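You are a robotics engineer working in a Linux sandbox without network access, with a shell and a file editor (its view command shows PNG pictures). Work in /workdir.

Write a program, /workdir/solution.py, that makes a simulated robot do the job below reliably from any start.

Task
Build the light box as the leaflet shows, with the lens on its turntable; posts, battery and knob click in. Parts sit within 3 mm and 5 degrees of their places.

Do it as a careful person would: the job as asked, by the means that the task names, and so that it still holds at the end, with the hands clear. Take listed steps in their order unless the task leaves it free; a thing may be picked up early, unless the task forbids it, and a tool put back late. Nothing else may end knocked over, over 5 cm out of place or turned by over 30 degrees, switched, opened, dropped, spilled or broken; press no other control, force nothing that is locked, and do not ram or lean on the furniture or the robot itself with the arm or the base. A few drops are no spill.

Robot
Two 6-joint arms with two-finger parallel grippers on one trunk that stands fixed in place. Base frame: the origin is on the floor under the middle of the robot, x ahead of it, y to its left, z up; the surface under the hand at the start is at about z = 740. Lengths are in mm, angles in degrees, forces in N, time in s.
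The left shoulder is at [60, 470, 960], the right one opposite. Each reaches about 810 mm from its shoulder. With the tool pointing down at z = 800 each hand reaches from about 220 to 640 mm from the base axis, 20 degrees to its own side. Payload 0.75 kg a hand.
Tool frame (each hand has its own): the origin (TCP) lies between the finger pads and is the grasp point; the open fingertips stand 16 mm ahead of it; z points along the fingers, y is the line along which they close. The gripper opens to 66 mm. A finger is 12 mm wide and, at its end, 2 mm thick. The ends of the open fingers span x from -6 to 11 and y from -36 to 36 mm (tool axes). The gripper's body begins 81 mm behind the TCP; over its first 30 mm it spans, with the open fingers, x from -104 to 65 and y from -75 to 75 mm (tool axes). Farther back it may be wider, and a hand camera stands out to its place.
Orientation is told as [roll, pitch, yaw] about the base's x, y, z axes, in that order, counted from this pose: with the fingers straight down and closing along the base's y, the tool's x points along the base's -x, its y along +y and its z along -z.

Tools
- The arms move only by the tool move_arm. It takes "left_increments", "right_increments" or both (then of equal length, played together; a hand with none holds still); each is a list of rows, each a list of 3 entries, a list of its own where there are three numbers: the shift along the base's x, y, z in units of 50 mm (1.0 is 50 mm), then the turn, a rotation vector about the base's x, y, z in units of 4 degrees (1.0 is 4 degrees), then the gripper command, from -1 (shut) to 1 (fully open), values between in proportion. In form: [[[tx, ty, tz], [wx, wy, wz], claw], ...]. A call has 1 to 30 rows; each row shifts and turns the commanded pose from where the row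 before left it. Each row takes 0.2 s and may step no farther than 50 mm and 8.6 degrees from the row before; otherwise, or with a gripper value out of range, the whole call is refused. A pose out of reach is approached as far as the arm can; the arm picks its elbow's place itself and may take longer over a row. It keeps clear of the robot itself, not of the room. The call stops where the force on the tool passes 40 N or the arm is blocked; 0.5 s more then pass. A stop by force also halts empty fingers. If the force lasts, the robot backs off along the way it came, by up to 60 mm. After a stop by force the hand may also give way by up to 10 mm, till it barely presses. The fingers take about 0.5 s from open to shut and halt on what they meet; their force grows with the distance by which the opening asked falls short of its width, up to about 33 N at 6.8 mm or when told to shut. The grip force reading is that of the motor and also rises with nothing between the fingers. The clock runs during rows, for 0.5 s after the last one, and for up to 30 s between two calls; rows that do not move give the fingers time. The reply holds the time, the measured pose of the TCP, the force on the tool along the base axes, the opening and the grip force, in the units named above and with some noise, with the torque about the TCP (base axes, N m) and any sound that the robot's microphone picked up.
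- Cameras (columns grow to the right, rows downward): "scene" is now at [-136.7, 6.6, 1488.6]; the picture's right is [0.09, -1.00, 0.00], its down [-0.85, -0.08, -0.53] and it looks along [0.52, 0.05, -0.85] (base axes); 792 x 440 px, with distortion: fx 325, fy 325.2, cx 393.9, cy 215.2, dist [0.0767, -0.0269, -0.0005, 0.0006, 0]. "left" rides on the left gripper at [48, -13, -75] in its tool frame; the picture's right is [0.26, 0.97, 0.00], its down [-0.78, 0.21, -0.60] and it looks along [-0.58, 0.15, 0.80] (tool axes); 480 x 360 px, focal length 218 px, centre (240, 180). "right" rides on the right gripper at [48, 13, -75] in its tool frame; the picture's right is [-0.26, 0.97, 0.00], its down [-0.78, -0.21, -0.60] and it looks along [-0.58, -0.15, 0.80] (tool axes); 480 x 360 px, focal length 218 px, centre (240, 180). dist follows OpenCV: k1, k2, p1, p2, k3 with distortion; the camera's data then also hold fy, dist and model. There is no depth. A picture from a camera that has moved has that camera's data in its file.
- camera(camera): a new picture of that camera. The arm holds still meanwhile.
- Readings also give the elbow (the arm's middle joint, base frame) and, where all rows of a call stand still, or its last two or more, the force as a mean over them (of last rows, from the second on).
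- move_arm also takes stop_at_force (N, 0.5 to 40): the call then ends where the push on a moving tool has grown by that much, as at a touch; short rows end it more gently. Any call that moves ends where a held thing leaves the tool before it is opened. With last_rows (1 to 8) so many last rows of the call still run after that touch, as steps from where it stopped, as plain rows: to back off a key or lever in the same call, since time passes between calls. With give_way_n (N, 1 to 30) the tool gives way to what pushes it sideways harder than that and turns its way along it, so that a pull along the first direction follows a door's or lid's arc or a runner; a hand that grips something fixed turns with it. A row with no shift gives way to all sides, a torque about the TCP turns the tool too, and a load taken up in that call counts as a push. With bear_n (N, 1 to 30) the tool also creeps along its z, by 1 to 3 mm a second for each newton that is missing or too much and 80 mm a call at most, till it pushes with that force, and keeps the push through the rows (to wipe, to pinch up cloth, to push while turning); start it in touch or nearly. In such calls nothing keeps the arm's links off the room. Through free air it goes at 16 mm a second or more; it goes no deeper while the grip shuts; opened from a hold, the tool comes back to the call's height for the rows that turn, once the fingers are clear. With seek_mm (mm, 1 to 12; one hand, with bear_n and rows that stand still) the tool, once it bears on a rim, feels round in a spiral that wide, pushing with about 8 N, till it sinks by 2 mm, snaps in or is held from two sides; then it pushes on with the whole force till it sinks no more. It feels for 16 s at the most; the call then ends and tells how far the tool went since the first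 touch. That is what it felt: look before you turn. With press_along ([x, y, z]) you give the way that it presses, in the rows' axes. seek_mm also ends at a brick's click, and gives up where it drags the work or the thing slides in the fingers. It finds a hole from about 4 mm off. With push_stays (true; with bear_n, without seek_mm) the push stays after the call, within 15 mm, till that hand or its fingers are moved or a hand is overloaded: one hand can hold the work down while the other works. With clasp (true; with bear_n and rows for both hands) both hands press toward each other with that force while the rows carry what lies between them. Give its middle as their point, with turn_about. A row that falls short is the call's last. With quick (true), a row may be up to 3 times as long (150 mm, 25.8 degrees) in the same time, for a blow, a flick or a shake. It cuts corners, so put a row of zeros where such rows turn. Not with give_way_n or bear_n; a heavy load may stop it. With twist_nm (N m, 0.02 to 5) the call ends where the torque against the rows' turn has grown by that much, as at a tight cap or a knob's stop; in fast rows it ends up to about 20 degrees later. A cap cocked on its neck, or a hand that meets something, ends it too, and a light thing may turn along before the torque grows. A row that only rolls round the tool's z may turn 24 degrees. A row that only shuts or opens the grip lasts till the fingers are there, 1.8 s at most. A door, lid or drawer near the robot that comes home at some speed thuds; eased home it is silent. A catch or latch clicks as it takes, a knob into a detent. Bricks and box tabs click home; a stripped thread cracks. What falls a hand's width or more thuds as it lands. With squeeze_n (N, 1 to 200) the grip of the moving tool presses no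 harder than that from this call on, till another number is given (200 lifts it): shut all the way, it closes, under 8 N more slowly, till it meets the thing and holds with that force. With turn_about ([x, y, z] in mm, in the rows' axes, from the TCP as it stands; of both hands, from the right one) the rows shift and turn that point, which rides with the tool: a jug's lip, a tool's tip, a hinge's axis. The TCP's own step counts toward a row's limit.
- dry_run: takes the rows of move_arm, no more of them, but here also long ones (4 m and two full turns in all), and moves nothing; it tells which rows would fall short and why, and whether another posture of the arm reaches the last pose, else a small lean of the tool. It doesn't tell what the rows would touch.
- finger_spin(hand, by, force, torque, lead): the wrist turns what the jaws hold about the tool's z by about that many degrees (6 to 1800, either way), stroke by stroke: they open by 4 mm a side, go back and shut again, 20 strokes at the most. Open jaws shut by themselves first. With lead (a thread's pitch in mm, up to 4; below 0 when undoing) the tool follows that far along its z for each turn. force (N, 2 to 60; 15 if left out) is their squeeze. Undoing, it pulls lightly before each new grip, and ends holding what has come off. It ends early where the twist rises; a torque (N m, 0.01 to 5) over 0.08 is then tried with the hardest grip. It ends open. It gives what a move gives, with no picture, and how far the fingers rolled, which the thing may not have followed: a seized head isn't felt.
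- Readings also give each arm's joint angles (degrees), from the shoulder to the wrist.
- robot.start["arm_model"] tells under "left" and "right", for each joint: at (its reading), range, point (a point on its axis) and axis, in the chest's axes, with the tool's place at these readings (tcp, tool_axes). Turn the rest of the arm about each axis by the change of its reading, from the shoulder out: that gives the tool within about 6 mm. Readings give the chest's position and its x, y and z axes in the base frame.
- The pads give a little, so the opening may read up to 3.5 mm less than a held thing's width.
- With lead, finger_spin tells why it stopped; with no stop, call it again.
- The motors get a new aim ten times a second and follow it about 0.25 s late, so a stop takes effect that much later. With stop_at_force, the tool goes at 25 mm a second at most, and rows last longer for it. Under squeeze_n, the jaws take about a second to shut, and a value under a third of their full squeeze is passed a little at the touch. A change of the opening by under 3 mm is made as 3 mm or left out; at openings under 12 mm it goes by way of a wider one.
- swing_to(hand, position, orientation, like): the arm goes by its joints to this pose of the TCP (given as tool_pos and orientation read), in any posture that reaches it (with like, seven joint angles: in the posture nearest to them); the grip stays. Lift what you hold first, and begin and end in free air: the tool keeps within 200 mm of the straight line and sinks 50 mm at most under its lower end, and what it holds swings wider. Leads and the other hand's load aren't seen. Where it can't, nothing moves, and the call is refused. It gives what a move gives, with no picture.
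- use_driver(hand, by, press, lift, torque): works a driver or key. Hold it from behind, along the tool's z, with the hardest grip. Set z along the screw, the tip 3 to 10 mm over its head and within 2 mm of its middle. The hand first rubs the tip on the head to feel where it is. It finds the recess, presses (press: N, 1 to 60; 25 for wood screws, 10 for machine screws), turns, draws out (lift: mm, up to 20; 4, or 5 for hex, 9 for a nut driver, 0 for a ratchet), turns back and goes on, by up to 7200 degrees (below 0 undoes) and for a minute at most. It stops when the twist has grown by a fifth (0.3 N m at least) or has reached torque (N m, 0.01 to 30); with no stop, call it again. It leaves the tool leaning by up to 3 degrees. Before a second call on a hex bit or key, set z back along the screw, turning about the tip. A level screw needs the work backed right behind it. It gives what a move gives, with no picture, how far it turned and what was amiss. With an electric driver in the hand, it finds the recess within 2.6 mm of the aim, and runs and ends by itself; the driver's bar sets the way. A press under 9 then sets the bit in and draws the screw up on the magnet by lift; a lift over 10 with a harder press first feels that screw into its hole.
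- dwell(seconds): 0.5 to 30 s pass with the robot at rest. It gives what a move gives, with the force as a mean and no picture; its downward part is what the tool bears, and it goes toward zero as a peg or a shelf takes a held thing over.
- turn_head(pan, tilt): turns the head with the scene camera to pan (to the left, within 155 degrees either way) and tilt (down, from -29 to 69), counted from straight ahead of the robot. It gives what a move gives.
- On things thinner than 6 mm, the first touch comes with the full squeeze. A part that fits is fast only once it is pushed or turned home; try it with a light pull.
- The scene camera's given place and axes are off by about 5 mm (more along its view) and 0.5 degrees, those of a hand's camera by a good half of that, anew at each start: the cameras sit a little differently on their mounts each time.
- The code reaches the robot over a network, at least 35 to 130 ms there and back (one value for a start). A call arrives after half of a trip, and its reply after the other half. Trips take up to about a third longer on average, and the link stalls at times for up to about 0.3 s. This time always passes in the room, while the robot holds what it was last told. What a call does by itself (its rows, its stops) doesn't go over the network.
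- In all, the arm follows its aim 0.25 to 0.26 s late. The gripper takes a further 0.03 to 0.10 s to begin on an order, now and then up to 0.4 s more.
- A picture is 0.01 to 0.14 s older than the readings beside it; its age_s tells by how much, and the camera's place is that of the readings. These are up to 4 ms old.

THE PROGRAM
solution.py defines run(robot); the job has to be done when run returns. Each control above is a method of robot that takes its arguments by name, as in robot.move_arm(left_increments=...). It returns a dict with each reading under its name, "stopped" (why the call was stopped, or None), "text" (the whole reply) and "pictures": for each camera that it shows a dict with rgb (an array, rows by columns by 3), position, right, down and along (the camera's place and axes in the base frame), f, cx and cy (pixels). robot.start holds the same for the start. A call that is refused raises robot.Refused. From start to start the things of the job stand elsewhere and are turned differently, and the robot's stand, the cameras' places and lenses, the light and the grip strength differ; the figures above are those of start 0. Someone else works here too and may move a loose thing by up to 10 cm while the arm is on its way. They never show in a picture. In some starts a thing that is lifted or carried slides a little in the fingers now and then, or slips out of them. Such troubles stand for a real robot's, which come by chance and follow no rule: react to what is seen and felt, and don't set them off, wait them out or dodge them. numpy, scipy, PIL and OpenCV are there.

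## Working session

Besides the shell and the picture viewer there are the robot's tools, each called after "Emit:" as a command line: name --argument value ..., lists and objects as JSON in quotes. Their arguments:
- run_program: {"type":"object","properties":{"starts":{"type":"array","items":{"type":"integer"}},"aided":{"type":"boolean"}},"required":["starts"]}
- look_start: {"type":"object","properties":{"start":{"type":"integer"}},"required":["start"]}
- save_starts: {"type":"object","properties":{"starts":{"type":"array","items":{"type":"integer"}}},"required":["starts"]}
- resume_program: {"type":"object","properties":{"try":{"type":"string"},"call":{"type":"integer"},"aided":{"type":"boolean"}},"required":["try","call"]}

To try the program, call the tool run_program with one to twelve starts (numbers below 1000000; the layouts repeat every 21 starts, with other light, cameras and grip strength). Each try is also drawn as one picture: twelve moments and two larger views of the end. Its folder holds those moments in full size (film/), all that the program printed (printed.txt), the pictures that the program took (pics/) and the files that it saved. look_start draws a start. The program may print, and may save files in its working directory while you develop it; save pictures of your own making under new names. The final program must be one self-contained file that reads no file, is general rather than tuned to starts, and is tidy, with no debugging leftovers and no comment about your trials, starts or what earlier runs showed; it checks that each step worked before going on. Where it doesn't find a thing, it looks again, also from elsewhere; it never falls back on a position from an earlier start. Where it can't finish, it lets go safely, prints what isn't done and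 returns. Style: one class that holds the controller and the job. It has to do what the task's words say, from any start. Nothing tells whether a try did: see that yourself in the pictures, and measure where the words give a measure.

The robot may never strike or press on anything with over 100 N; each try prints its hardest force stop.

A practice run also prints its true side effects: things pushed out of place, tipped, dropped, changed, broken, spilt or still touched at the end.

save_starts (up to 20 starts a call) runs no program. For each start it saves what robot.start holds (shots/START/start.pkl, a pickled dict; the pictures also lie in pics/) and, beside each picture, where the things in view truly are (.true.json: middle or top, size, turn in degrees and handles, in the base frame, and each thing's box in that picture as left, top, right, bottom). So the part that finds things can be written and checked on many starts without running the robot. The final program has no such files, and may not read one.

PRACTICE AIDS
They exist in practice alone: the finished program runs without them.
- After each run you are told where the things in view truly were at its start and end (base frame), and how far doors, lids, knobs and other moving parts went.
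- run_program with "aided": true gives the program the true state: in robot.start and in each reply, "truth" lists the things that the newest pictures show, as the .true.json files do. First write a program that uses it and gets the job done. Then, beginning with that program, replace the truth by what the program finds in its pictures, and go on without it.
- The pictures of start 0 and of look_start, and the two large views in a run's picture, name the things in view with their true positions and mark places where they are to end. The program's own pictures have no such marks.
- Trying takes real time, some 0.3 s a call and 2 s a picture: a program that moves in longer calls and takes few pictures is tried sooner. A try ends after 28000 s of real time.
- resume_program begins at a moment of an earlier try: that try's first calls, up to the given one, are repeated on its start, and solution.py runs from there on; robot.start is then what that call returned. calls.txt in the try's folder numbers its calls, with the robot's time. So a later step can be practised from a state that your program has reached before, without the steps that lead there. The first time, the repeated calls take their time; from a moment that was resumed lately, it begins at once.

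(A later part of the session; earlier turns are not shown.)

```bash
cd /workdir; cat src/1_*.py src/2_*.py
```

```text
"""Builds the light box in the leaflet's order.

Every thing is a model with edges and solids. A Kalman filter fits the edges to the pictures and so
finds the parts, their seat in the fingers and the arms' own errors. Grips, viewpoints and paths are
searched against the solids. Lengths are in mm, angles in degrees, forces in N.
"""
from types import SimpleNamespace as Record

import cv2
import numpy as np
from scipy.optimize import linprog
from scipy.spatial.transform import Rotation

# ---------------------------------------------------------------- frames

X, Y, Z = np.eye(3)
RAD = np.pi / 180


def frame(position=(0, 0, 0), axes=np.eye(3)):
    position, axes = np.asarray(position, float), np.asarray(axes, float)
    T = np.zeros(np.broadcast_shapes(position.shape[:-1], axes.shape[:-2]) + (4, 4))
    T[..., :3, :3], T[..., :3, 3], T[..., 3, 3] = axes, position, 1
    return T


def shift(x=0, y=0, z=0):
    return frame(np.stack(np.broadcast_arrays(x, y, z), -1))


def spin(axis, angle):
    K = np.cross(np.eye(3), axis)
    angle = np.asarray(angle, float)[..., None, None] * RAD
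    return frame(axes=np.eye(3) + np.sin(angle) * K + (1 - np.cos(angle)) * (K @ K))


def twist(step):
    """The frame that a shift and a rotation vector (six numbers) lead to."""
    step = np.asarray(step, float)
    return frame(step[..., :3], Rotation.from_rotvec(step[..., 3:] * RAD).as_matrix())


def untwist(T):
    return np.concatenate([T[..., :3, 3], Rotation.from_matrix(T[..., :3, :3]).as_rotvec() / RAD], -1)


def inv(T):
    back = np.swapaxes(T[..., :3, :3], -1, -2)
    return frame(-(back @ T[..., :3, 3:])[..., 0], back)


def put(T, points):
    return np.asarray(points, float) @ np.swapaxes(T[..., :3, :3], -1, -2) + T[..., None, :3, 3]


def adjoint(T):
    """Carries a small step of the frame T into the frame in which T is given."""
    R = T[:3, :3]
    return np.block([[R, np.cross(np.eye(3), T[:3, 3]) @ R * RAD], [np.zeros((3, 3)), R]])


def norm(v):
    return np.linalg.norm(v, axis=-1)


def unit(v):
    v = np.asarray(v, float)
    return v / np.maximum(norm(v), 1e-9)[..., None]


def dot(a, b):
    return np.sum(a * b, -1)


def grid(*ranges):
    return np.stack(np.meshgrid(*ranges, indexing="ij"), -1).reshape(-1, len(ranges)).astype(float)


def each(A, B):
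    """All products of a frame of A and a frame of B."""
    return (A.reshape(-1, 1, 4, 4) @ B.reshape(1, -1, 4, 4)).reshape(-1, 4, 4)


def pointing(azimuth, tilt, roll=0):
    """Tool axes with the fingers tilted from straight down toward an azimuth."""
    return spin(Z, azimuth) @ spin(Y, 180 - np.asarray(tilt, float)) @ spin(Z, roll)


# ---------------------------------------------------------------- the robot

UPPER_ARM, FOREARM, HAND = np.hypot(60, 300), 300.0, 200.0
ELBOW_KINK = np.arctan2(60, 300) / RAD
LOWEST_JOINTS = np.array([-60, -90, 25, -168, 13, -168])
HIGHEST_JOINTS = np.array([150, 66, 160, 168, 116, 168])
JOINT_AXES = (Z, Y, Y, Z, Y, Z)
LEVERS = np.array([9, 9, 7, 3.5, 4, 2.5])  # mm that a degree of each joint moves the hand
SLACK = np.array([0.17, 0.7, 0.42, 0.12, 0.2, 0.15])  # half the band in which friction holds a joint
STIFFNESS = np.array([8, 4.5, 6.5, 2, 2.2, 1])  # N m per degree
WIDEST = 66.0
PAD = np.array([3.5, 0, 9])  # middle between the pads, in the tool frame
TIP = np.array([4, 0, 16.5])
STAND_OFF = 45.0
PARKED = np.array([12.0, -21, 113, 0, 88, 12])


def links(side, q):
    """The frames of the six joints; the last one is the tool's."""
    waist = shift(60, -470 * side, 960) @ spin(Z, side * q[..., 0])
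    shoulder = waist @ spin(Y, q[..., 1])
    elbow = shoulder @ shift(60, 0, 300) @ spin(Y, q[..., 2])
    roll = elbow @ shift(z=FOREARM) @ spin(Z, side * q[..., 3])
    wrist = roll @ spin(Y, q[..., 4])
    return waist, shoulder, elbow, roll, wrist, wrist @ spin(Z, side * q[..., 5]) @ shift(z=HAND)


def joints_for(side, T):
    """Joint angles for tool frames; out of reach they are those of the stretched arm."""
    wrist = T[..., :3, 3] - HAND * T[..., :3, 2] - [60, -470 * side, 960]
    reach = np.clip(norm(wrist), 20, UPPER_ARM + FOREARM - 1e-3)
    azimuth = np.arctan2(wrist[..., 1], wrist[..., 0]) / RAD
    pitch = np.arctan2(norm(wrist[..., :2]), wrist[..., 2]) / RAD
    lift = np.arccos((UPPER_ARM**2 + reach**2 - FOREARM**2) / (2 * UPPER_ARM * reach)) / RAD
    bend = np.arccos((reach**2 - UPPER_ARM**2 - FOREARM**2) / (2 * UPPER_ARM * FOREARM)) / RAD
    M = spin(Y, lift - pitch - bend) @ spin(Z, -azimuth) @ T
    return np.stack([side * azimuth, pitch - lift - ELBOW_KINK, bend + ELBOW_KINK,
                     side * np.arctan2(M[..., 1, 2], M[..., 0, 2]) / RAD,
                     np.arccos(np.clip(M[..., 2, 2], -1, 1)) / RAD,
                     side * np.arctan2(M[..., 2, 1], -M[..., 2, 0]) / RAD], -1)


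def joint_steps(side, q, into):
    """The step of the frame `into` that a degree of each joint makes, as columns."""
    back = inv(into)
    return np.stack([adjoint(back @ link)[:, 3:] @ axis * (side if axis is Z else 1)
                     for link, axis in zip(links(side, q), JOINT_AXES)], 1)


def paced(side, path):
    """One posture for each row along a path of postures, slow near its corners."""
    rows = []
    for a, b in zip(path, path[1:]):
        q = np.linspace(a, b, 41)
        tools = links(side, q)[-1]
        steps = untwist(inv(tools[:-1]) @ tools[1:])
        gone = np.cumsum(np.maximum(norm(steps[:, :3]), 2 * norm(steps[:, 3:])))
        speed = np.minimum(10 + 0.8 * np.minimum(gone, gone[-1] - gone), 35)
        times = np.max([np.diff(gone, prepend=0) / speed, norm(steps[:, 3:]) / 6.5, np.full(40, np.abs(b - a).max() / 360)], 0)
        times = np.r_[0, np.cumsum(times + 1e-6)]
        shares = np.interp(np.linspace(0, times[-1], 1 + int(np.ceil(times[-1])))[1:], times, np.linspace(0, 1, 41))
        rows.append(a + shares[:, None] * (b - a))
    return np.vstack(rows)


def camera_mount(side):
    axes = [[-0.2561 * side, -0.7759, -0.5767], [0.9666, -0.2055 * side, -0.1528 * side], [0, -0.5965, 0.8026]]
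    return frame([48.3, 12.8 * side, -74.5], Rotation.from_matrix(axes).as_matrix())


def hand_balls(side):
    """Balls that fill the shut hand: x, y, z, radius, and the way that each goes as it opens."""
    balls = []
    for z in (15, 10.5, 4, -4, -14, -27, -43, -60):
        back = (16.5 - z) / 66
        radius = 1 + 12 * back
        balls += [(x, way * (6 * back + radius), z, radius, way)
                  for x in (-1 - 24 * back + radius, 9 + 13 * back - radius) for way in (-1, 1)]
    balls += [(17, 20 * way, -66, 17, way) for way in (-1, 1)]
    balls += [(x, y, -94, 16, 0) for x in (-20, 7) for y in range(-63, 64, 21)]
    balls += [(52, 13 * side, -84, 14, 0), (32, 6 * side, -95, 11, 0), (-55, 0, -115, 25, 0), (-85, 0, -108, 27, 0),
              (-98, 0, -126, 28, 0), (0, 0, -128, 27, 0), (0, 0, -165, 36, 0), (0, 0, -200, 40, 0)]
    return np.array(balls, float)


# Corners of a finger, y counted outward from its pad: the tip, the two long edges, the root.
FINGER = np.array([(8.7, 0.36, 17.1), (-1, 0, 15.9), (-25.9, 6.8, -52.1), (20, 28.4, -42.7)])
FINGER_ROOT = np.array([(33, 8, -54), (33, 40, -54), (-35, 9, -78), (-20, 50, -78), (20, 5, -66)])


def finger_edges(gap):
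    rows = []
    for way in (-1, 1):
        corners = (FINGER + [0, gap / 2, 0]) * [1, way, 1]
        inside = corners.mean(0) + [0, 10 * way, -10]
        for a, b, count, first, last in ((0, 1, 4, 0.2, 0.8), (1, 2, 14, 0.05, 0.9), (0, 3, 10, 0.04, 0.6)):
            along = unit(corners[b] - corners[a])
            for point in np.linspace(corners[a], corners[b], 101)[np.linspace(100 * first, 100 * last, count, dtype=int)]:
                rows.append(np.r_[point, along, along, unit(point - inside), DARKER])
    return np.array(rows)


# ---------------------------------------------------------------- shapes
# An edge row is a point, its tangent, the normals of the two faces that meet there, and a mark:
# the first face is brighter or darker than what lies beyond, either may be, or the surface is curved
# and shows an edge only in outline. A solid is a middle, half sizes, and whether it is round.

BRIGHTER, DARKER, PLAIN, CURVED = 1, -1, 0, 2


def line(a, b, face, beyond, mark=PLAIN, step=5.0):
    a, b = np.array(a, float), np.array(b, float)
    count = max(3, round(norm(b - a) / step))
    points = a + (b - a) * (np.arange(count)[:, None] + 1) / (count + 1)
    return np.hstack([points, np.tile(np.r_[unit(b - a), face, beyond, mark], (count, 1))])


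def rim(x0, x1, y0, y1, z, face=Z, mark=PLAIN, hole=False, step=5.0):
    corners = [(x0, y0, z), (x1, y0, z), (x1, y1, z), (x0, y1, z), (x0, y0, z)]
    return np.vstack([line(a, b, face, -out if hole else out, mark, step)
                      for a, b, out in zip(corners, corners[1:], (-Y, X, Y, -X))])


def box_edges(x, y, z0, z1, step=5.0):
    uprights = [line((a * x, b * y, z0), (a * x, b * y, z1), a * X, b * Y, step=step) for a in (-1, 1) for b in (-1, 1)]
    return np.vstack([rim(-x, x, -y, y, z1, step=step), rim(-x, x, -y, y, z0, -Z, step=step)] + uprights)


def circle(radius, z, face=Z, mark=PLAIN, hole=False, x=0, y=0):
    count = int(np.clip(2.5 * radius, 10, 48))
    turns = spin(Z, np.arange(count) * 360 / count)
    out, along = turns[:, :3, 0], turns[:, :3, 1]
    return np.hstack([out * radius + [x, y, z], along, np.tile(face, (count, 1)), -out if hole else out,
                      np.full((count, 1), mark)])


def barrel(radius, z0, z1, x=0, y=0):
    rows = []
    for turn in spin(Z, np.arange(0, 360, 15)):
        out, along = turn[:3, 0], turn[:3, 1] * np.tan(7.5 * RAD)
        foot = out * radius + [x, y, 0]
        rows.append(line(foot + z0 * Z, foot + z1 * Z, unit(out + along), unit(out - along), CURVED, 3))
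    return np.vstack(rows)


def moved(T, edges):
    turned = [edges[:, k:k + 3] @ T[:3, :3].T for k in (3, 6, 9)]
    return np.hstack([put(T, edges[:, :3])] + turned + [edges[:, 12:]])


def block(x0, x1, y0, y1, z0, z1):
    return (x0 + x1) / 2, (y0 + y1) / 2, (z0 + z1) / 2, (x1 - x0) / 2, (y1 - y0) / 2, (z1 - z0) / 2, 0


def drum(radius, z0, z1, x=0, y=0):
    return x, y, (z0 + z1) / 2, radius, radius, (z1 - z0) / 2, 1


def filling(solids):
    """Balls (x, y, z, radius) that roughly fill solids."""
    balls = []
    for solid in solids:
        half, least = solid[3:6], solid[3:6].min()
        ranges = [np.linspace(least - h, h - least, 1 + int(np.ceil((h - least) / 10))) for h in half]
        centres = grid(*ranges)
        if solid[6]:
            centres[:, :2] *= np.minimum(1, (half[0] - least) / np.maximum(norm(centres[:, :2]), 1e-6))[:, None]
        balls.append(np.c_[centres + solid[:3], np.full(len(centres), 1.15 * least)])
    return np.vstack(balls)


def arrange(placed):
    """Packs (frame, solids) pairs for the distance and ray tests."""
    back = inv(np.concatenate([T @ frame(solids[:, :3]) for T, solids in placed])).astype(np.float32)
    sizes = np.vstack([solids for _, solids in placed]).astype(np.float32)
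    return Record(axes=back[:, :3, :3].transpose(1, 2, 0), origin=back[:, :3, 3].T, half=sizes[:, 3:6].T,
                  round=sizes[:, 6] > 0)


def distance(points, room):
    """From each point to the nearest solid; negative inside."""
    flat = points.reshape(-1, 3).astype(np.float32)
    nearest = np.empty(len(flat))
    for at in range(0, len(flat), 2000):
        x, y, z = (np.abs(flat[at:at + 2000] @ axes + origin) for axes, origin in zip(room.axes, room.origin))
        x[:, room.round] = np.hypot(x[:, room.round], y[:, room.round])
        y[:, room.round] = 0
        x, y, z = x - room.half[0], y - room.half[1], z - room.half[2]
        inside = np.minimum(np.maximum(np.maximum(x, y), z).min(1), 0)
        outside = np.maximum(x, 0)**2 + np.maximum(y, 0)**2 + np.maximum(z, 0)**2
        nearest[at:at + 2000] = np.sqrt(outside.min(1)) + inside
    return nearest.reshape(points.shape[:-1])


def hidden(eyes, points, room, balls):
    """Whether solids or balls stand between eyes and points."""
    eyes, points = np.broadcast_arrays(eyes, points)
    shape = points.shape[:-1]
    start, ray = points.reshape(-1, 3), (eyes - points).reshape(-1, 3)
    length, ray = norm(ray)[:, None], unit(ray)
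    o = [start @ axes + origin for axes, origin in zip(room.axes, room.origin)]
    d = [ray @ axes + 1e-9 for axes in room.axes]
    half = room.half - 0.4
    enter = [(-np.sign(d[k]) * half[k] - o[k]) / d[k] for k in range(3)]
    leave = [(np.sign(d[k]) * half[k] - o[k]) / d[k] for k in range(3)]
    a, b = d[0]**2 + d[1]**2, o[0] * d[0] + o[1] * d[1]
    chord = np.sqrt(np.maximum(b * b - a * (o[0]**2 + o[1]**2 - half[0]**2), 0))
    first = np.maximum(np.where(room.round, (-b - chord) / a, np.maximum(enter[0], enter[1])), enter[2])
    last = np.minimum(np.where(room.round, (-b + chord) / a, np.minimum(leave[0], leave[1])), leave[2])
    behind = ((first < last) & (first > 0) & (first < length)).any(1)
    along = ray @ balls[:, :3].T - dot(ray, start)[:, None]
    apart = dot(balls[:, :3], balls[:, :3]) - 2 * start @ balls[:, :3].T + dot(start, start)[:, None] - along**2
    behind |= ((along > 0) & (along < length) & (apart < balls[:, 3]**2)).any(1)
    return behind.reshape(shape)


# ---------------------------------------------------------------- the kit
# The deck's frame lies on its top at the centre pin, x toward the leaflet. A part's frame lies at its
# foot, z up as it is built in.

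DECK_HEIGHT, TABLE_TOP, BOARD_TOP = 768.0, -28.0, -20.0
WORK_AREA = grid(np.arange(-210, 270, 3), np.arange(-500, 460, 3))
SEARCH_PLACES = [(160, 220), (160, 80), (160, -120), (20, 150), (-120, -280), (60, -300), (-140, 0), (20, 300)]
BOARD_MIDDLE = (15, 10, 0)
NEAREST_DECK = 375.0  # any nearer, and the board would meet the robot's stand
SPAN, POST_HEIGHT, RAIL_HEIGHT, TURNTABLE_HEIGHT = 95.0, 140.0, 12.0, 24.0
SHAFT, POCKET = (-11.0, -134.0, 0.0), (37.0, -134.0, -11.0)
CORNERS = [(SPAN, -SPAN), (SPAN, SPAN), (-SPAN, -SPAN), (-SPAN, SPAN)]
DECK_SOLIDS = np.array([
    block(-160, 200, -400, 400, -60, BOARD_TOP), block(-110, 110, -110, 110, -40, 0),
    block(-29, 74, -155, -100, -40, 0), block(-121, -89, 144, 366, -40, -2), block(-3, 13, 181, 339, -40, 5),
    block(107, 123, 181, 339, -40, 5), drum(3.5, -5, 13), drum(3, -5, 10, *SHAFT[:2])])
DECK_EDGES = np.vstack(
    [rim(-110, 110, -110, 110, 0, mark=BRIGHTER, step=6)]
    + [rim(x - 6.3, x + 6.3, y - 6.3, y + 6.3, 0, mark=BRIGHTER, hole=True) for x, y in CORNERS]
    + [line((-29, -155, 0), (74, -155, 0), Z, -Y), line((-29, -155, 0), (-29, -112, 0), Z, -X),
       line((74, -155, 0), (74, -112, 0), Z, X)])
LEAFLET = shift(222, 0, TABLE_TOP) @ spin(Y, 27), np.array([block(0, 60, -200, 300, 0, 330)])
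SURROUNDINGS = np.array([block(-500, 1500, -1200, 1200, 500, 740), block(-500, 195, -700, 700, 500, 810)]
                        + [drum(r, 700, top, 60, y) for r, top in ((130, 830), (60, 980)) for y in (-470, 470)])


def pinches(points, closing, width, cost):
    """Grips at points of a part, closing along one of its axes and coming from all round that axis."""
    along = X if closing is Z else -Z
    turns = frame(axes=np.c_[np.cross(closing, along), closing, along]) @ spin(Z, [0, 180])
    frames = each(frame(points), each(turns, spin(Y, np.arange(0, 360, 7.5)))) @ frame(-PAD)
    return frames, np.full(len(frames), float(width)), cost(put(frames, [PAD])[:, 0], frames[:, :3, 2])


def kind(name, solids, edges, grips, turns, tint=(0, 0, 0), **traits):
    """A sort of part. `turns` is how many ways round its z it fits."""
    solids = np.array(solids, float)
    frames, widths, costs = (np.concatenate(column) for column in zip(*grips))
    balls = hand_balls(1)
    balls[:, 3] += np.where(balls[:, 4] == 0, 5, -0.5)
    points = put(frames, balls[:, :3] + (widths[:, None] / 2 * balls[:, 4])[..., None] * Y)
    keep = (distance(points, arrange([(frame(), solids)])) > balls[:, 3]).all(1)
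    if turns > 1:
        keep &= frames[:, :3, 1].sum(1) > 0
    entry = traits["entry"]
    defaults = dict(colour=None, clicks=False, set_down=False, rise=25.0, rests=[frame()], foot=np.zeros(3), nearest=120,
                    descent=[entry - 3, entry - 7, 2.5][:1 + int(entry // 5.5)],
                    sights=circle(solids[0, 3] + 2, 2)[:, :3])
    return Record(name=name, solids=solids, edges=np.vstack(edges), balls=filling(solids), tint=unit(tint),
                  grips=frames[keep], widths=widths[keep], costs=costs[keep], middle=solids[0, :3],
                  turns=spin(Z, np.arange(turns) * 360 / turns), **{**defaults, **traits})


def slant(direction):
    return np.arccos(np.clip(-direction[:, 2], -1, 1)) / RAD


def post_edges():
    side = [line((10, 10, 0), (10, 10, POST_HEIGHT), X, Y), line((6, 6, -15), (6, 6, 0), X, Y, step=3),
            line((6, -5, -16), (6, 5, -16), -Z, X, step=3)]
    for way in (-1, 1):
        side += [line((10, 2.6 * way, 0), (10, 2.6 * way, POST_HEIGHT), X, -way * Y, BRIGHTER, 10),
                 line((10, 2.6 * way, 0), (10, 10 * way, 0), -Z, X),
                 line((10, 2.6 * way, POST_HEIGHT), (10, 10 * way, POST_HEIGHT), Z, X)]
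    return [moved(turn, np.vstack(side)) for turn in spin(Z, [0, 90, 180, 270])]


def beam(name, half_length, half_width, height, pins, **traits):
    holes = [circle(4.25, height, mark=BRIGHTER, hole=True, x=x) for x in (-SPAN, SPAN)]
    return kind(name, [block(-half_length, half_length, -half_width, half_width, 0, height)]
                + [drum(3, height - 1, height + 11, x) for x in pins],
                [box_edges(half_length, half_width, 0, height)] + holes,
                [pinches(grid(np.arange(-84, 85, 12), [0], [10]), Y, 2 * half_width,
                         lambda at, way: (at[:, 0] / 35)**2 + (slant(way) / 60)**2)], 2, entry=11.0,
                nearest=170, sights=grid([-95, -60, 0, 60, 95], [-13, 13], [-12, 6]), **traits)


def panel(name, **traits):
    points = np.vstack([grid(np.arange(-72, 73, 12), [0], [125]), grid([-77, 77], [0], [35, 65, 95])])
    return kind(name, [block(-89, 89, -1.5, 1.5, 0, 137)], [box_edges(89, 1.5, 0, 137, 6)],
                [pinches(points, Y, 3, lambda at, way: (at[:, 0] / 40)**2 + (slant(way) / 70)**2)], 2,
                entry=POST_HEIGHT, rise=150.0, nearest=170, sights=grid([-85, -45, 0, 45, 85], [-3, 3], [0, 30]),
                descent=POST_HEIGHT - np.array([3, 8, 25, 60, 100, 137]), **traits)


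TURNTABLE = kind("turntable", [drum(29, 12, 24), drum(20, 0, 13)],
                 [circle(29, 24), circle(29, 12, -Z), barrel(29, 12, 24), circle(20, 0, -Z), barrel(20, 0, 12)],
                 [pinches([(0, 0, 19)], Y, 58, lambda at, way: (slant(way) / 40)**2)], 24,
                 colour="dark", entry=13.0, set_down=True)
LENS = kind("lens", [drum(24.4, 0, 46)], [circle(24, 46), barrel(24.4, 16, 43)],
            [pinches([(0, 0, 28), (0, 0, 36)], Y, 49, lambda at, way: (slant(way) / 40)**2)], 24,
            colour="red ring", entry=0.0, set_down=True, descent=[])
KNOB = kind("knob", [drum(11, 0, 18)], [circle(11, 18), circle(11, 0, -Z), barrel(11, 0, 18)],
            [pinches([(0, 0, 12)], Y, 22, lambda at, way: (slant(way) / 40)**2)], 24, (1, -0.3, -0.7),
            colour="orange", entry=10.0, clicks=True, set_down=True)
BATTERY = kind("battery", [block(-28, 28, -13, 13, 0, 64)], [box_edges(28, 13, 0, 64, 4)],
               [pinches(grid([0], [0, -4], [18, 32, 46]), X, 56, lambda at, way: (at[:, 2] / 16 - 2)**2 - at[:, 1] / 4),
                pinches(grid([0], [0], [32, 50]), Y, 26, lambda at, way: (slant(way) / 60)**2),
                pinches(grid([-12, 0, 12], [-5], [32]), Z, 64, lambda at, way: 7 + np.abs(at[:, 0]) / 12)], 1, (-1, 0.6, -0.4),
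               colour="green", entry=11.0, clicks=True, set_down=True, rise=35.0, rests=[spin(X, -90)])
POST = kind("post", [block(-10, 10, -10, 10, 0, POST_HEIGHT), block(-6, 6, -6, 6, -16, 1),
                     drum(3.1, POST_HEIGHT - 1, POST_HEIGHT + 11)], post_edges(),
            [pinches(grid([0], [0], [45, 65, 85, 105, 125]), Y, 20,
                     lambda at, way: ((at[:, 2] - 100) / 50)**2 + ((slant(way) - 50) / 35)**2)], 4,
            entry=16.0, clicks=True, rise=40.0, foot=-16 * Z, sights=grid([-11, 11], [-11, 11], [-20, 0, 30]))
BACKDROP = panel("backdrop", tint=(-1, -0.2, 0.6), colour="blue")
DIFFUSER = panel("diffuser")
RAIL = beam("rail", 106, 9, RAIL_HEIGHT, (-50, 50), tint=(-1, -1, -1), colour="dark")
BAR = beam("light bar", 107, 11, 13, (), tint=(0.6, 0.2, -1), colour="gold")

# The leaflet's steps: a sort of part and its place on the deck.
STEPS = ([(TURNTABLE, frame()), (LENS, shift(z=TURNTABLE_HEIGHT)), (KNOB, frame(SHAFT)), (BATTERY, frame(POCKET))]
         + [(POST, shift(x, y)) for x, y in CORNERS]
         + [(BACKDROP, shift(SPAN) @ spin(Z, 90)), (DIFFUSER, shift(y=-SPAN)), (DIFFUSER, shift(y=SPAN))]
         + [(RAIL, shift(0, y, POST_HEIGHT)) for y in (SPAN, -SPAN)]
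         + [(BAR, shift(x, 0, POST_HEIGHT + RAIL_HEIGHT) @ spin(Z, 90)) for x in (50, -50)])
# Where the racks on the work board hold their parts.
RACKED = ([(POST, shift(-105, y, -2)) for y in (165, 225, 285, 345)] + [(BACKDROP, shift(60, 200, -17))]
          + [(DIFFUSER, shift(60, y, -17)) for y in (260, 320)])


def ground(points):
    """Height of table, board, deck or rack under points in the deck's frame."""
    solids = DECK_SOLIDS[DECK_SOLIDS[:, 6] == 0]
    over = (np.abs(points[..., None, :2] - solids[:, :2]) <= solids[:, 3:5]).all(-1)
    return np.where(over, solids[:, 2] + solids[:, 5], TABLE_TOP).max(-1)


def skin(solids, step=3.0):
    """Points spread through solids, out to their surfaces."""
    points = []
    for solid in solids:
        inner = grid(*[np.linspace(-h, h, 2 + int(2 * h / step)) for h in solid[3:6]])
        if solid[6]:
            inner[:, :2] *= np.minimum(1, solid[3] / np.maximum(norm(inner[:, :2]), 1e-6))[:, None]
        points.append(inner + solid[:3])
    return np.vstack(points)


def settled(sort, T):
    """The pose in which a part comes to rest from T, and whether it lies near a step in the ground."""
    points = put(T, skin(sort.solids))
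    points = points[points[:, 2] < points[:, 2].min() + 1]
    middle = put(T, [sort.middle])[0]
    lever = points[:, :2] - middle[:2]
    rise, along_x, along_y = linprog([1, 0, 0], -np.c_[np.ones(len(points)), lever], points[:, 2] - ground(points),
                                     bounds=[(None, None), (-0.4, 0.4), (-0.4, 0.4)]).x
    about = frame(np.r_[middle[:2], points[:, 2].min()])
    uneven = np.ptp(ground(points[:, None] + grid([-4, 4], [-4, 4], [0]))) > 0
    return about @ twist([0, 0, rise, along_y / RAD, -along_x / RAD, 0]) @ inv(about) @ T, uneven
```

```bash
cd /workdir; cat src/3_*.py src/4_*.py
```

```text
# ---------------------------------------------------------------- pictures

HUES = {"orange": (0.72, 0.45), "gold": (0.33, 0.9), "green": (-0.5, 0.3), "blue": (-0.35, -0.35), "red": (0.8, 0.1)}


def project(view, points):
    """Pixels of points in the camera's frame."""
    depth = np.maximum(points[..., 2], 1.0)
    x, y = points[..., 0] / depth, points[..., 1] / depth
    if view.dist is not None:
        k1, k2, p1, p2, k3 = view.dist
        r = np.minimum(x * x + y * y, 2.5)
        gain = 1 + r * (k1 + r * (k2 + r * k3))
        x, y = x * gain + 2 * p1 * x * y + p2 * (r + 2 * x * x), y * gain + p1 * (r + 2 * y * y) + 2 * p2 * x * y
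    return np.stack([x, y], -1) * view.focal + view.centre


def sample(image, pixels):
    """The image at pixels of any shape; zero outside it."""
    flat = pixels.reshape(-1, 2).astype(np.float32)
    padded = np.vstack([flat, np.zeros((-len(flat) % 1024 + 1024, 2), np.float32)]).reshape(-1, 1024, 2)
    values = cv2.remap(image, padded, None, cv2.INTER_LINEAR)
    return values.reshape((-1,) + image.shape[2:])[:len(flat)].reshape(pixels.shape[:-1] + image.shape[2:])


def blank_out(mask, pixels):
    hull = cv2.convexHull(np.clip(pixels, -4000, 4000).round().astype(np.int32))
    cv2.fillConvexPoly(mask, hull, 0)


def facing(eye, edges):
    """Which edge rows show toward an eye, and which of them are outline."""
    toward = unit(eye - edges[:, :3])
    a, b = dot(toward, edges[:, 6:9]), dot(toward, edges[:, 9:12])
    outline = (a > 0) != (b > 0)
    return np.where(edges[:, 12] == CURVED, outline, np.maximum(a, b) > 0.05), outline


def marks(view, T, edges, tint):
    """Pixels of edge rows, the direction across them, and the step in colour expected that way."""
    outline = facing(inv(T)[:3, 3], edges)[1]
    signed = np.abs(edges[:, 12]) == 1
    inward = np.where(signed[:, None], -edges[:, 9:12], -edges[:, 6:9] - edges[:, 9:12])
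    pixels, ahead, inner = (project(view, put(T, edges[:, :3] + 0.2 * d)) for d in (0, edges[:, 3:6], inward))
    across = unit(ahead - pixels)[:, ::-1] * [-1, 1]
    across *= np.where(dot(across, inner - pixels) < 0, -1, 1)[:, None]
    return pixels, across, np.where(signed[:, None], edges[:, 12:] * unit([1, 1, 1]), outline[:, None] * tint)


def contrast(difference, expected):
    return np.where(expected.any(-1), dot(difference, expected), norm(difference)) / np.sqrt(3)


def pixel_steps(view, T, points, across):
    """How far each pixel goes across its edge for a step of the body."""
    pixels = project(view, put(T, points))
    slope = np.stack([dot(project(view, put(T, points + 0.1 * d)) - pixels, across) / 0.1 for d in (X, Y, Z)], 1)
    return np.hstack([slope, np.cross(points, slope) * RAD])


def nearest_steps(view, pixels, across, expected, reach):
    """Offset and strength of the likeliest step in colour within reach of each pixel."""
    offsets = np.arange(-reach - 1, reach + 1.01, 0.5)
    along = across[:, ::-1] * [1, -1]
    where = pixels[:, None] + offsets[:, None] * across[:, None]
    profile = sum(sample(view.image, where + k * along[:, None]) for k in (-1, 0, 1)) / 3
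    strength = contrast(profile[:, 2:] - profile[:, :-2], expected[:, None])
    before, here, after = strength[:, :-2], strength[:, 1:-1], strength[:, 2:]
    peaks = (here >= before) & (here > after) & (here > 2)
    merit = np.where(peaks, np.sqrt(np.abs(here)) * np.exp(-0.5 * (offsets[2:-2] / (0.8 * reach))**2), 0)
    best = np.arange(len(pixels)), merit.argmax(1)
    a, b, c = before[best], here[best], after[best]
    found = merit[best] > 0
    return np.where(found, offsets[best[1] + 2] + 0.25 * (a - c) / np.minimum(a - 2 * b + c, -1e-6), 0), b * found


def search_edges(view, T, edges, tint, cov, random):
    """The step of the body, among those that cov allows, that lays its edges best on the picture."""
    edges = edges[::1 + len(edges) // 90]
    pixels, across, expected = marks(view, T, edges, tint)
    root = np.linalg.cholesky(cov)
    spread = np.sqrt(np.mean(norm(pixel_steps(view, T, edges[:, :3], across) @ root)**2))
    best, scale = np.zeros((1, 6)), 1.3
    while spread * scale > 1.2:
        blur = np.clip(spread * scale / 5, 1, 4)
        image = cv2.GaussianBlur(view.image, (0, 0), blur)
        count = 2500 if spread * scale > 4 else 700
        tries = np.vstack([best, best[random.integers(len(best), size=count)] + scale * random.normal(size=(count, 6))])
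        pixels = project(view, put(T @ twist(tries @ root.T), edges[:, :3]))
        step = contrast(sample(image, pixels + blur * across) - sample(image, pixels - blur * across), expected)
        merit = (step / (np.abs(step) + 15) * sample(view.free, pixels)).mean(1) - 0.003 * dot(tries, tries)
        best, scale = tries[np.argsort(-merit)[:12]], scale / 2.5
    return best[0] @ root.T


def fit_edges(view, T, edges, tint, cov, step):
    """Refines a step of the body. Gives it with its covariance and the share of edge rows that were met."""
    prior = np.linalg.inv(cov)
    for reach in (4, 3, 2, 2):
        now = T @ twist(step)
        pixels, across, expected = marks(view, now, edges, tint)
        offset, strength = nearest_steps(view, pixels, across, expected, reach)
        strength *= sample(view.free, pixels) > 0.99
        J, change = pixel_steps(view, now, edges[:, :3], across), np.zeros(6)
        for width in np.array([0.6, 0.4, 0.25, 0.25]) * reach:
            weight = np.minimum(strength / 10, 1) / (1 + ((offset - J @ change) / width)**2)**2 / 0.7**2
            information = prior + J.T @ (J * weight[:, None])
            change = np.linalg.solve(information, J.T @ (weight * offset) - prior @ step)
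        step = untwist(twist(step) @ twist(change))
    return step, np.linalg.inv(information), np.mean((strength > 3) & (np.abs(offset - J @ change) < 0.8))


def likeness(view, colour):
    """From 0 to 1, how much each pixel has the colour of a part."""
    brightness = view.image.mean(2)
    bright = view.image[(brightness > np.median(brightness)) & (view.image.max(2) < 250)]
    logs = np.log((view.image + 12) / (np.median(bright, 0) + 12))
    chroma = logs[..., :2] - logs[..., 1:]

    def hue(name):
        aim = np.array(HUES[name])
        return np.clip(3 * chroma @ aim / dot(aim, aim) - 0.6, 0, 1) * np.clip((unit(chroma) @ unit(aim) - 0.85) / 0.1, 0, 1)

    dark = np.clip(-logs.max(2) / 0.7, 0, 1)
    if colour == "red ring":
        red = hue("red")
        return (np.maximum(dark, red) * cv2.dilate(red, np.ones((view.span, view.span)))).astype(np.float32)
    return (dark if colour == "dark" else hue(colour)).astype(np.float32)


# ---------------------------------------------------------------- the job

DRIFT = [0.7, 0.7, 0.7, 0.15, 0.15, 0.15]  # what an arm's error changes by from posture to posture
SLIDE = [2, 0.1, 2, 0.2, 2, 0.2]  # how a part may shift between the pads
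FIXED = [0.01] * 6


def strain(q, leeway=0):
    """Cost of postures; infinite beyond the joints' limits."""
    over = np.stack([(42 - q[..., 2]) / 10, (30 - q[..., 4]) / 8, (q[..., 4] - 105) / 8,
                     (np.abs(q[..., 3]) - 120) / 25, (np.abs(q[..., 5]) - 135) / 20], -1)
    allowed = ((q > LOWEST_JOINTS - leeway) & (q < HIGHEST_JOINTS + leeway)).all(-1)
    return np.where(allowed, (np.maximum(over, 0)**2).sum(-1), np.inf)


def cheapest(costs, surcharge, chunk=48, patience=30):
    """Index and total of the least cost, working out the dear surcharge only where it can matter."""
    order = np.argsort(costs)[:np.isfinite(costs).sum()]
    best, least = None, np.inf
    for at in range(0, min(len(order), chunk * patience), chunk):
        some = order[at:at + chunk]
        if costs[some[0]] + 0.3 >= least:
            break
        totals = costs[some] + surcharge(some)
        if totals.min() < least:
            best, least = some[totals.argmin()], totals.min()
    return best, least


def apart(a, a_radii, b, b_radii):
    """The least gap between two sets of balls."""
    squares = dot(a, a)[..., :, None] + dot(b, b)[..., None, :] - 2 * a @ np.swapaxes(b, -1, -2)
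    return (np.sqrt(np.maximum(squares, 0)) - a_radii[:, None] - b_radii).min((-1, -2))


def opening(width):
    return np.minimum(width + 16, WIDEST)


class LightBoxBuilder:
    """Sees, plans and moves. A step that goes wrong raises RuntimeError and is tried again."""

    def __init__(self, robot):
        self.robot = robot
        self.random = np.random.default_rng(0)
        self.nodes, self.cov = [], np.zeros((0, 0))
        self.arms = [self.new_arm("left", -1), self.new_arm("right", 1)]
        self.head = self.new_node("scene", None, frame(), [5, 5, 8, 0.6, 0.6, 0.6])
        self.deck = self.new_node("deck", None, frame(), FIXED, edges=DECK_EDGES, solids=DECK_SOLIDS)
        self.table = None
        self.parts = []
        self.clicks = 0
        self.take_readings(robot.start)
        for arm in self.arms:
            self.rest(arm)

    # ------------------------------------------------------------ what is where

    def new_node(self, name, parent, T, spread, **more):
        """A frame that hangs on another one and takes six numbers of the filter's state."""
        at = len(self.cov)
        node = Record(name=name, parent=parent, T=T, at=slice(at, at + 6), arm=None, solids=None, tint=np.zeros(3))
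        vars(node).update(more)
        self.cov = np.pad(self.cov, (0, 6))
        self.nodes.append(node)
        self.doubt(node, spread)
        return node

    def new_arm(self, name, side):
        arm = Record(name=name, side=side, offset=np.zeros(6), claw=1.0, load=None, width=0.0, hand=hand_balls(side))
        arm.hand[:, 3] += np.where(arm.hand[:, 4] == 0, 4, 1.2 - arm.hand[:, 2] / 40)
        arm.joints = self.new_node("joints", None, frame(), [1, 1, 1, 2.5, 2.5, 4], arm=arm)
        arm.flange = self.new_node("flange", arm.joints, frame(), [1.5, 1.5, 1.5, 0.3, 0.3, 0.3])
        arm.tool = self.new_node("fingers", arm.flange, frame(), DRIFT, edges=finger_edges(WIDEST))
        arm.camera = self.new_node(name, arm.tool, camera_mount(side), [2.5, 2.5, 2.5, 0.3, 0.3, 0.3])
        return arm

    def new_part(self, sort, T, spread, racked=False):
        part = self.new_node(sort.name, self.deck, T, spread, kind=sort, edges=sort.edges, solids=sort.solids,
                             tint=sort.tint, place=None, sure=racked, racked=racked)
        self.parts.append(part)
        return part

    def other(self, arm):
        return self.arms[arm is self.arms[0]]

    def posture(self, arm):
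        return arm.read + arm.offset

    def world(self, node):
        if node.arm:
            return links(node.arm.side, self.posture(node.arm))[-1]
        return node.T if node.parent is None else self.world(node.parent) @ node.T

    def doubt(self, node, spread, about=frame(), anew=False):
        """Widens, or sets anew, the uncertainty of a node, by spreads along the axes of `about`."""
        if anew:
            self.cov[node.at], self.cov[:, node.at] = 0, 0
        carry = adjoint(about)
        self.cov[node.at, node.at] += carry @ np.diag(np.square(spread)) @ carry.T

    def hang(self, part, parent, spread, about):
        """Makes a part ride with another frame; `about` is given in the base frame."""
        T = self.world(part)
        part.parent, part.T = parent, inv(self.world(parent)) @ T
        self.doubt(part, spread, inv(T) @ about, anew=True)

    def influence(self, node, into):
        """How the filter's state moves a node, as a step of the frame `into`."""
        A = np.zeros((6, len(self.cov)))
        while node is not None:
            if node.arm:
                A[:, node.at] = joint_steps(node.arm.side, self.posture(node.arm), into)
            else:
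                A[:, node.at] = adjoint(inv(into) @ self.world(node))
            node = node.parent
        return A

    def correct(self, change):
        for node in self.nodes:
            if node.arm:
                node.arm.offset = node.arm.offset + change[node.at]
            else:
                node.T = node.T @ twist(change[node.at])

    def take_readings(self, reply):
        for arm in self.arms:
            axes = Rotation.from_euler("xyz", reply[arm.name + "_orientation"], degrees=True).as_matrix()
            arm.read = joints_for(arm.side, frame(reply[arm.name + "_tool_pos"], axes) @ pointing(0, 0))
            arm.gap = reply[arm.name + "_finger_gap"]

    # ------------------------------------------------------------ seeing

    def take_picture(self, arm=None):
        """A view through a hand's camera, or through the head's."""
        camera = arm.camera if arm else self.head
        picture = self.robot.camera(camera=camera.name)["pictures"][camera.name]
        axes = np.array([picture["right"], picture["down"], picture["along"]]).T
        T = frame(picture["position"], Rotation.from_matrix(axes).as_matrix())
        view = Record(camera=camera, arm=arm, image=cv2.GaussianBlur(picture["rgb"].astype(np.float32), (0, 0), 0.6),
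                      focal=np.array([picture["f"], picture.get("fy", picture["f"])]), dist=picture.get("dist"),
                      centre=np.array([picture["cx"], picture["cy"]]) - 0.5)
        view.free = np.pad(np.ones(np.subtract(view.image.shape[:2], 12), np.float32), 6)
        if arm:
            arm.read = joints_for(arm.side, T @ inv(camera_mount(arm.side)))
        elif self.table is None:
            self.head.T = T
        return view

    def look(self, arm=None, *bodies):
        """Takes a picture and fits the deck and some bodies to it. Gives the view with each body's share of edges met."""
        view = self.take_picture(arm)
        if arm:
            self.mask_fingers(view)
        self.doubt(self.deck, [0.15, 0.15, 0.001, 0.001, 0.001, 0.03])
        view.met = [self.fit(view, body) for body in (self.deck,) + bodies][1:]
        return view

    def mask_fingers(self, view):
        fingers = np.ones_like(view.free)
        for way in (-1, 1):
            corners = (np.vstack([FINGER, FINGER_ROOT]) + [0, view.arm.gap / 2, 0]) * [1, way, 1]
            blank_out(fingers, project(view, put(inv(view.camera.T), corners)))
        view.free *= cv2.erode(fingers, np.ones((7, 7)))

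    def blockers(self, but=None):
        """Balls of the arms that may stand in a line of sight."""
        sets = [self.balls(arm, self.posture(arm), arm.gap) for arm in self.arms if arm is not but]
        return np.vstack([np.c_[centres, radii] for centres, radii in sets])

    def edges_in_view(self, view, body, T):
        edges = body.edges[facing(inv(T)[:3, 3], body.edges)[0]]
        points = put(T, edges[:, :3])
        edges = edges[(points[:, 2] > 15) & (sample(view.free, project(view, points)) > 0.99)]
        if body.solids is not None:
            eye = self.world(view.camera)
            edges = edges[~hidden(eye[:3, 3], put(eye @ T, edges[:, :3]), self.room(), self.blockers(view.arm))]
        return edges

    def fit(self, view, body, least=0.45):
        """Corrects the state by a body's edges in a view, if enough of them are met."""
        def seen():
            return inv(self.world(view.camera)) @ self.world(body)

        T, there = seen(), self.world(body)
        A = self.influence(body, there) - self.influence(view.camera, there)
        cov = A @ self.cov @ A.T + 1e-6 * np.eye(6)
        edges = self.edges_in_view(view, body, T)
        if len(edges) < 12:
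            return 0.0
        step = search_edges(view, T, edges, body.tint, cov, self.random)
        edges = self.edges_in_view(view, body, T @ twist(step))
        if len(edges) < 12:
            return 0.0
        step, after, met = fit_edges(view, T, edges, body.tint, cov, step)
        if met < least or step @ np.linalg.solve(cov, step) > 45:
            return 0.0
        gain = np.linalg.solve(cov, A @ self.cov).T
        for _ in range(3):
            self.correct(gain @ untwist(inv(seen()) @ T @ twist(step)))
        self.cov -= gain @ (cov - after) @ gain.T
        self.cov = (self.cov + self.cov.T) / 2
        return met

    def unexplained(self, view):
        """The pixels on which neither the robot nor a known raised thing lies."""
        mask, back = view.free.copy(), inv(self.world(view.camera))
        placed = [(self.world(part), part.solids) for part in self.parts]
        for T, solids in placed + [(self.world(self.deck), DECK_SOLIDS[2:] * [1, 1, 0, 1, 1, 0, 1] + [0, 0, -8, 0, 0, 12, 0])]:
            for solid in solids:
                points = put(back @ T, skin([solid + [0, 0, 0, 2, 2, 1, 0]], max(solid[3:6]) / 2))
                if points[:, 2].min() > 10:
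                    blank_out(mask, project(view, points))
        balls = self.blockers(view.arm)
        points = put(back, balls[:, :3])
        for pixel, depth, radius in zip(project(view, points), points[:, 2], balls[:, 3]):
            if depth > radius and norm(pixel) < 3000:
                cv2.circle(mask, pixel.round().astype(int), int(view.focal[0] * (radius + 8) / depth) + 1, 0, -1)
        return mask

    def detect(self, view, sort, spots):
        """The resting pose, at one of some spots of the deck's frame, that best covers a patch of a part's colour."""
        to_camera = inv(self.world(view.camera)) @ self.world(self.deck)
        spots = np.c_[spots, ground(spots)]
        view.span = int(np.clip(90 * view.focal[0] / np.median(norm(put(to_camera, spots))), 5, 200))
        mask = self.unexplained(view)
        layers = np.dstack([likeness(view, sort.colour) * mask, mask])
        best, most = None, 0.0
        for rest in sort.rests:
            body = put(rest, skin(sort.solids[:1] - [0, 0, 0, 1.5, 1.5, 1.5, 0], 5))
            middle = body.mean(0)
            floor = put(rest, skin(sort.solids))[:, 2].min()
            rest, body = shift(-middle[0], -middle[1], -floor) @ rest, body - [middle[0], middle[1], floor]
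            inside = body[self.random.permutation(len(body))[:48]]
            half, round_ = np.abs(body[:, :2]).max(0) + 9, sort.solids[0, 6] > 0 and abs(rest[2, 2]) > 0.9
            around = circle(half[0], 0) if round_ else rim(-half[0], half[0], -half[1], half[1], 0, step=half.sum() / 10)
            around = around[:, :3] + [0, 0, body[:, 2].mean()]
            lit = sample(layers, project(view, put(to_camera, spots + [0, 0, body[:, 2].mean()])))[:, 0]
            near = spots[np.argsort(-lit)[:min(2500, (lit > 0.15).sum())]]
            for yaw in [0] if round_ else np.arange(0, 180, 300 / half.max()):
                poses = frame(near) @ spin(Z, yaw)
                within, without = (sample(layers, project(view, put(to_camera @ poses, points))).mean(1)
                                   for points in (inside, around))
                merit = within[:, 0] / np.maximum(within[:, 1], 0.7) - without[:, 0] / np.maximum(without[:, 1], 0.3)
                if len(near) and merit.max() > most:
                    best, most = poses[merit.argmax()] @ rest, merit.max()
        return best, most
```

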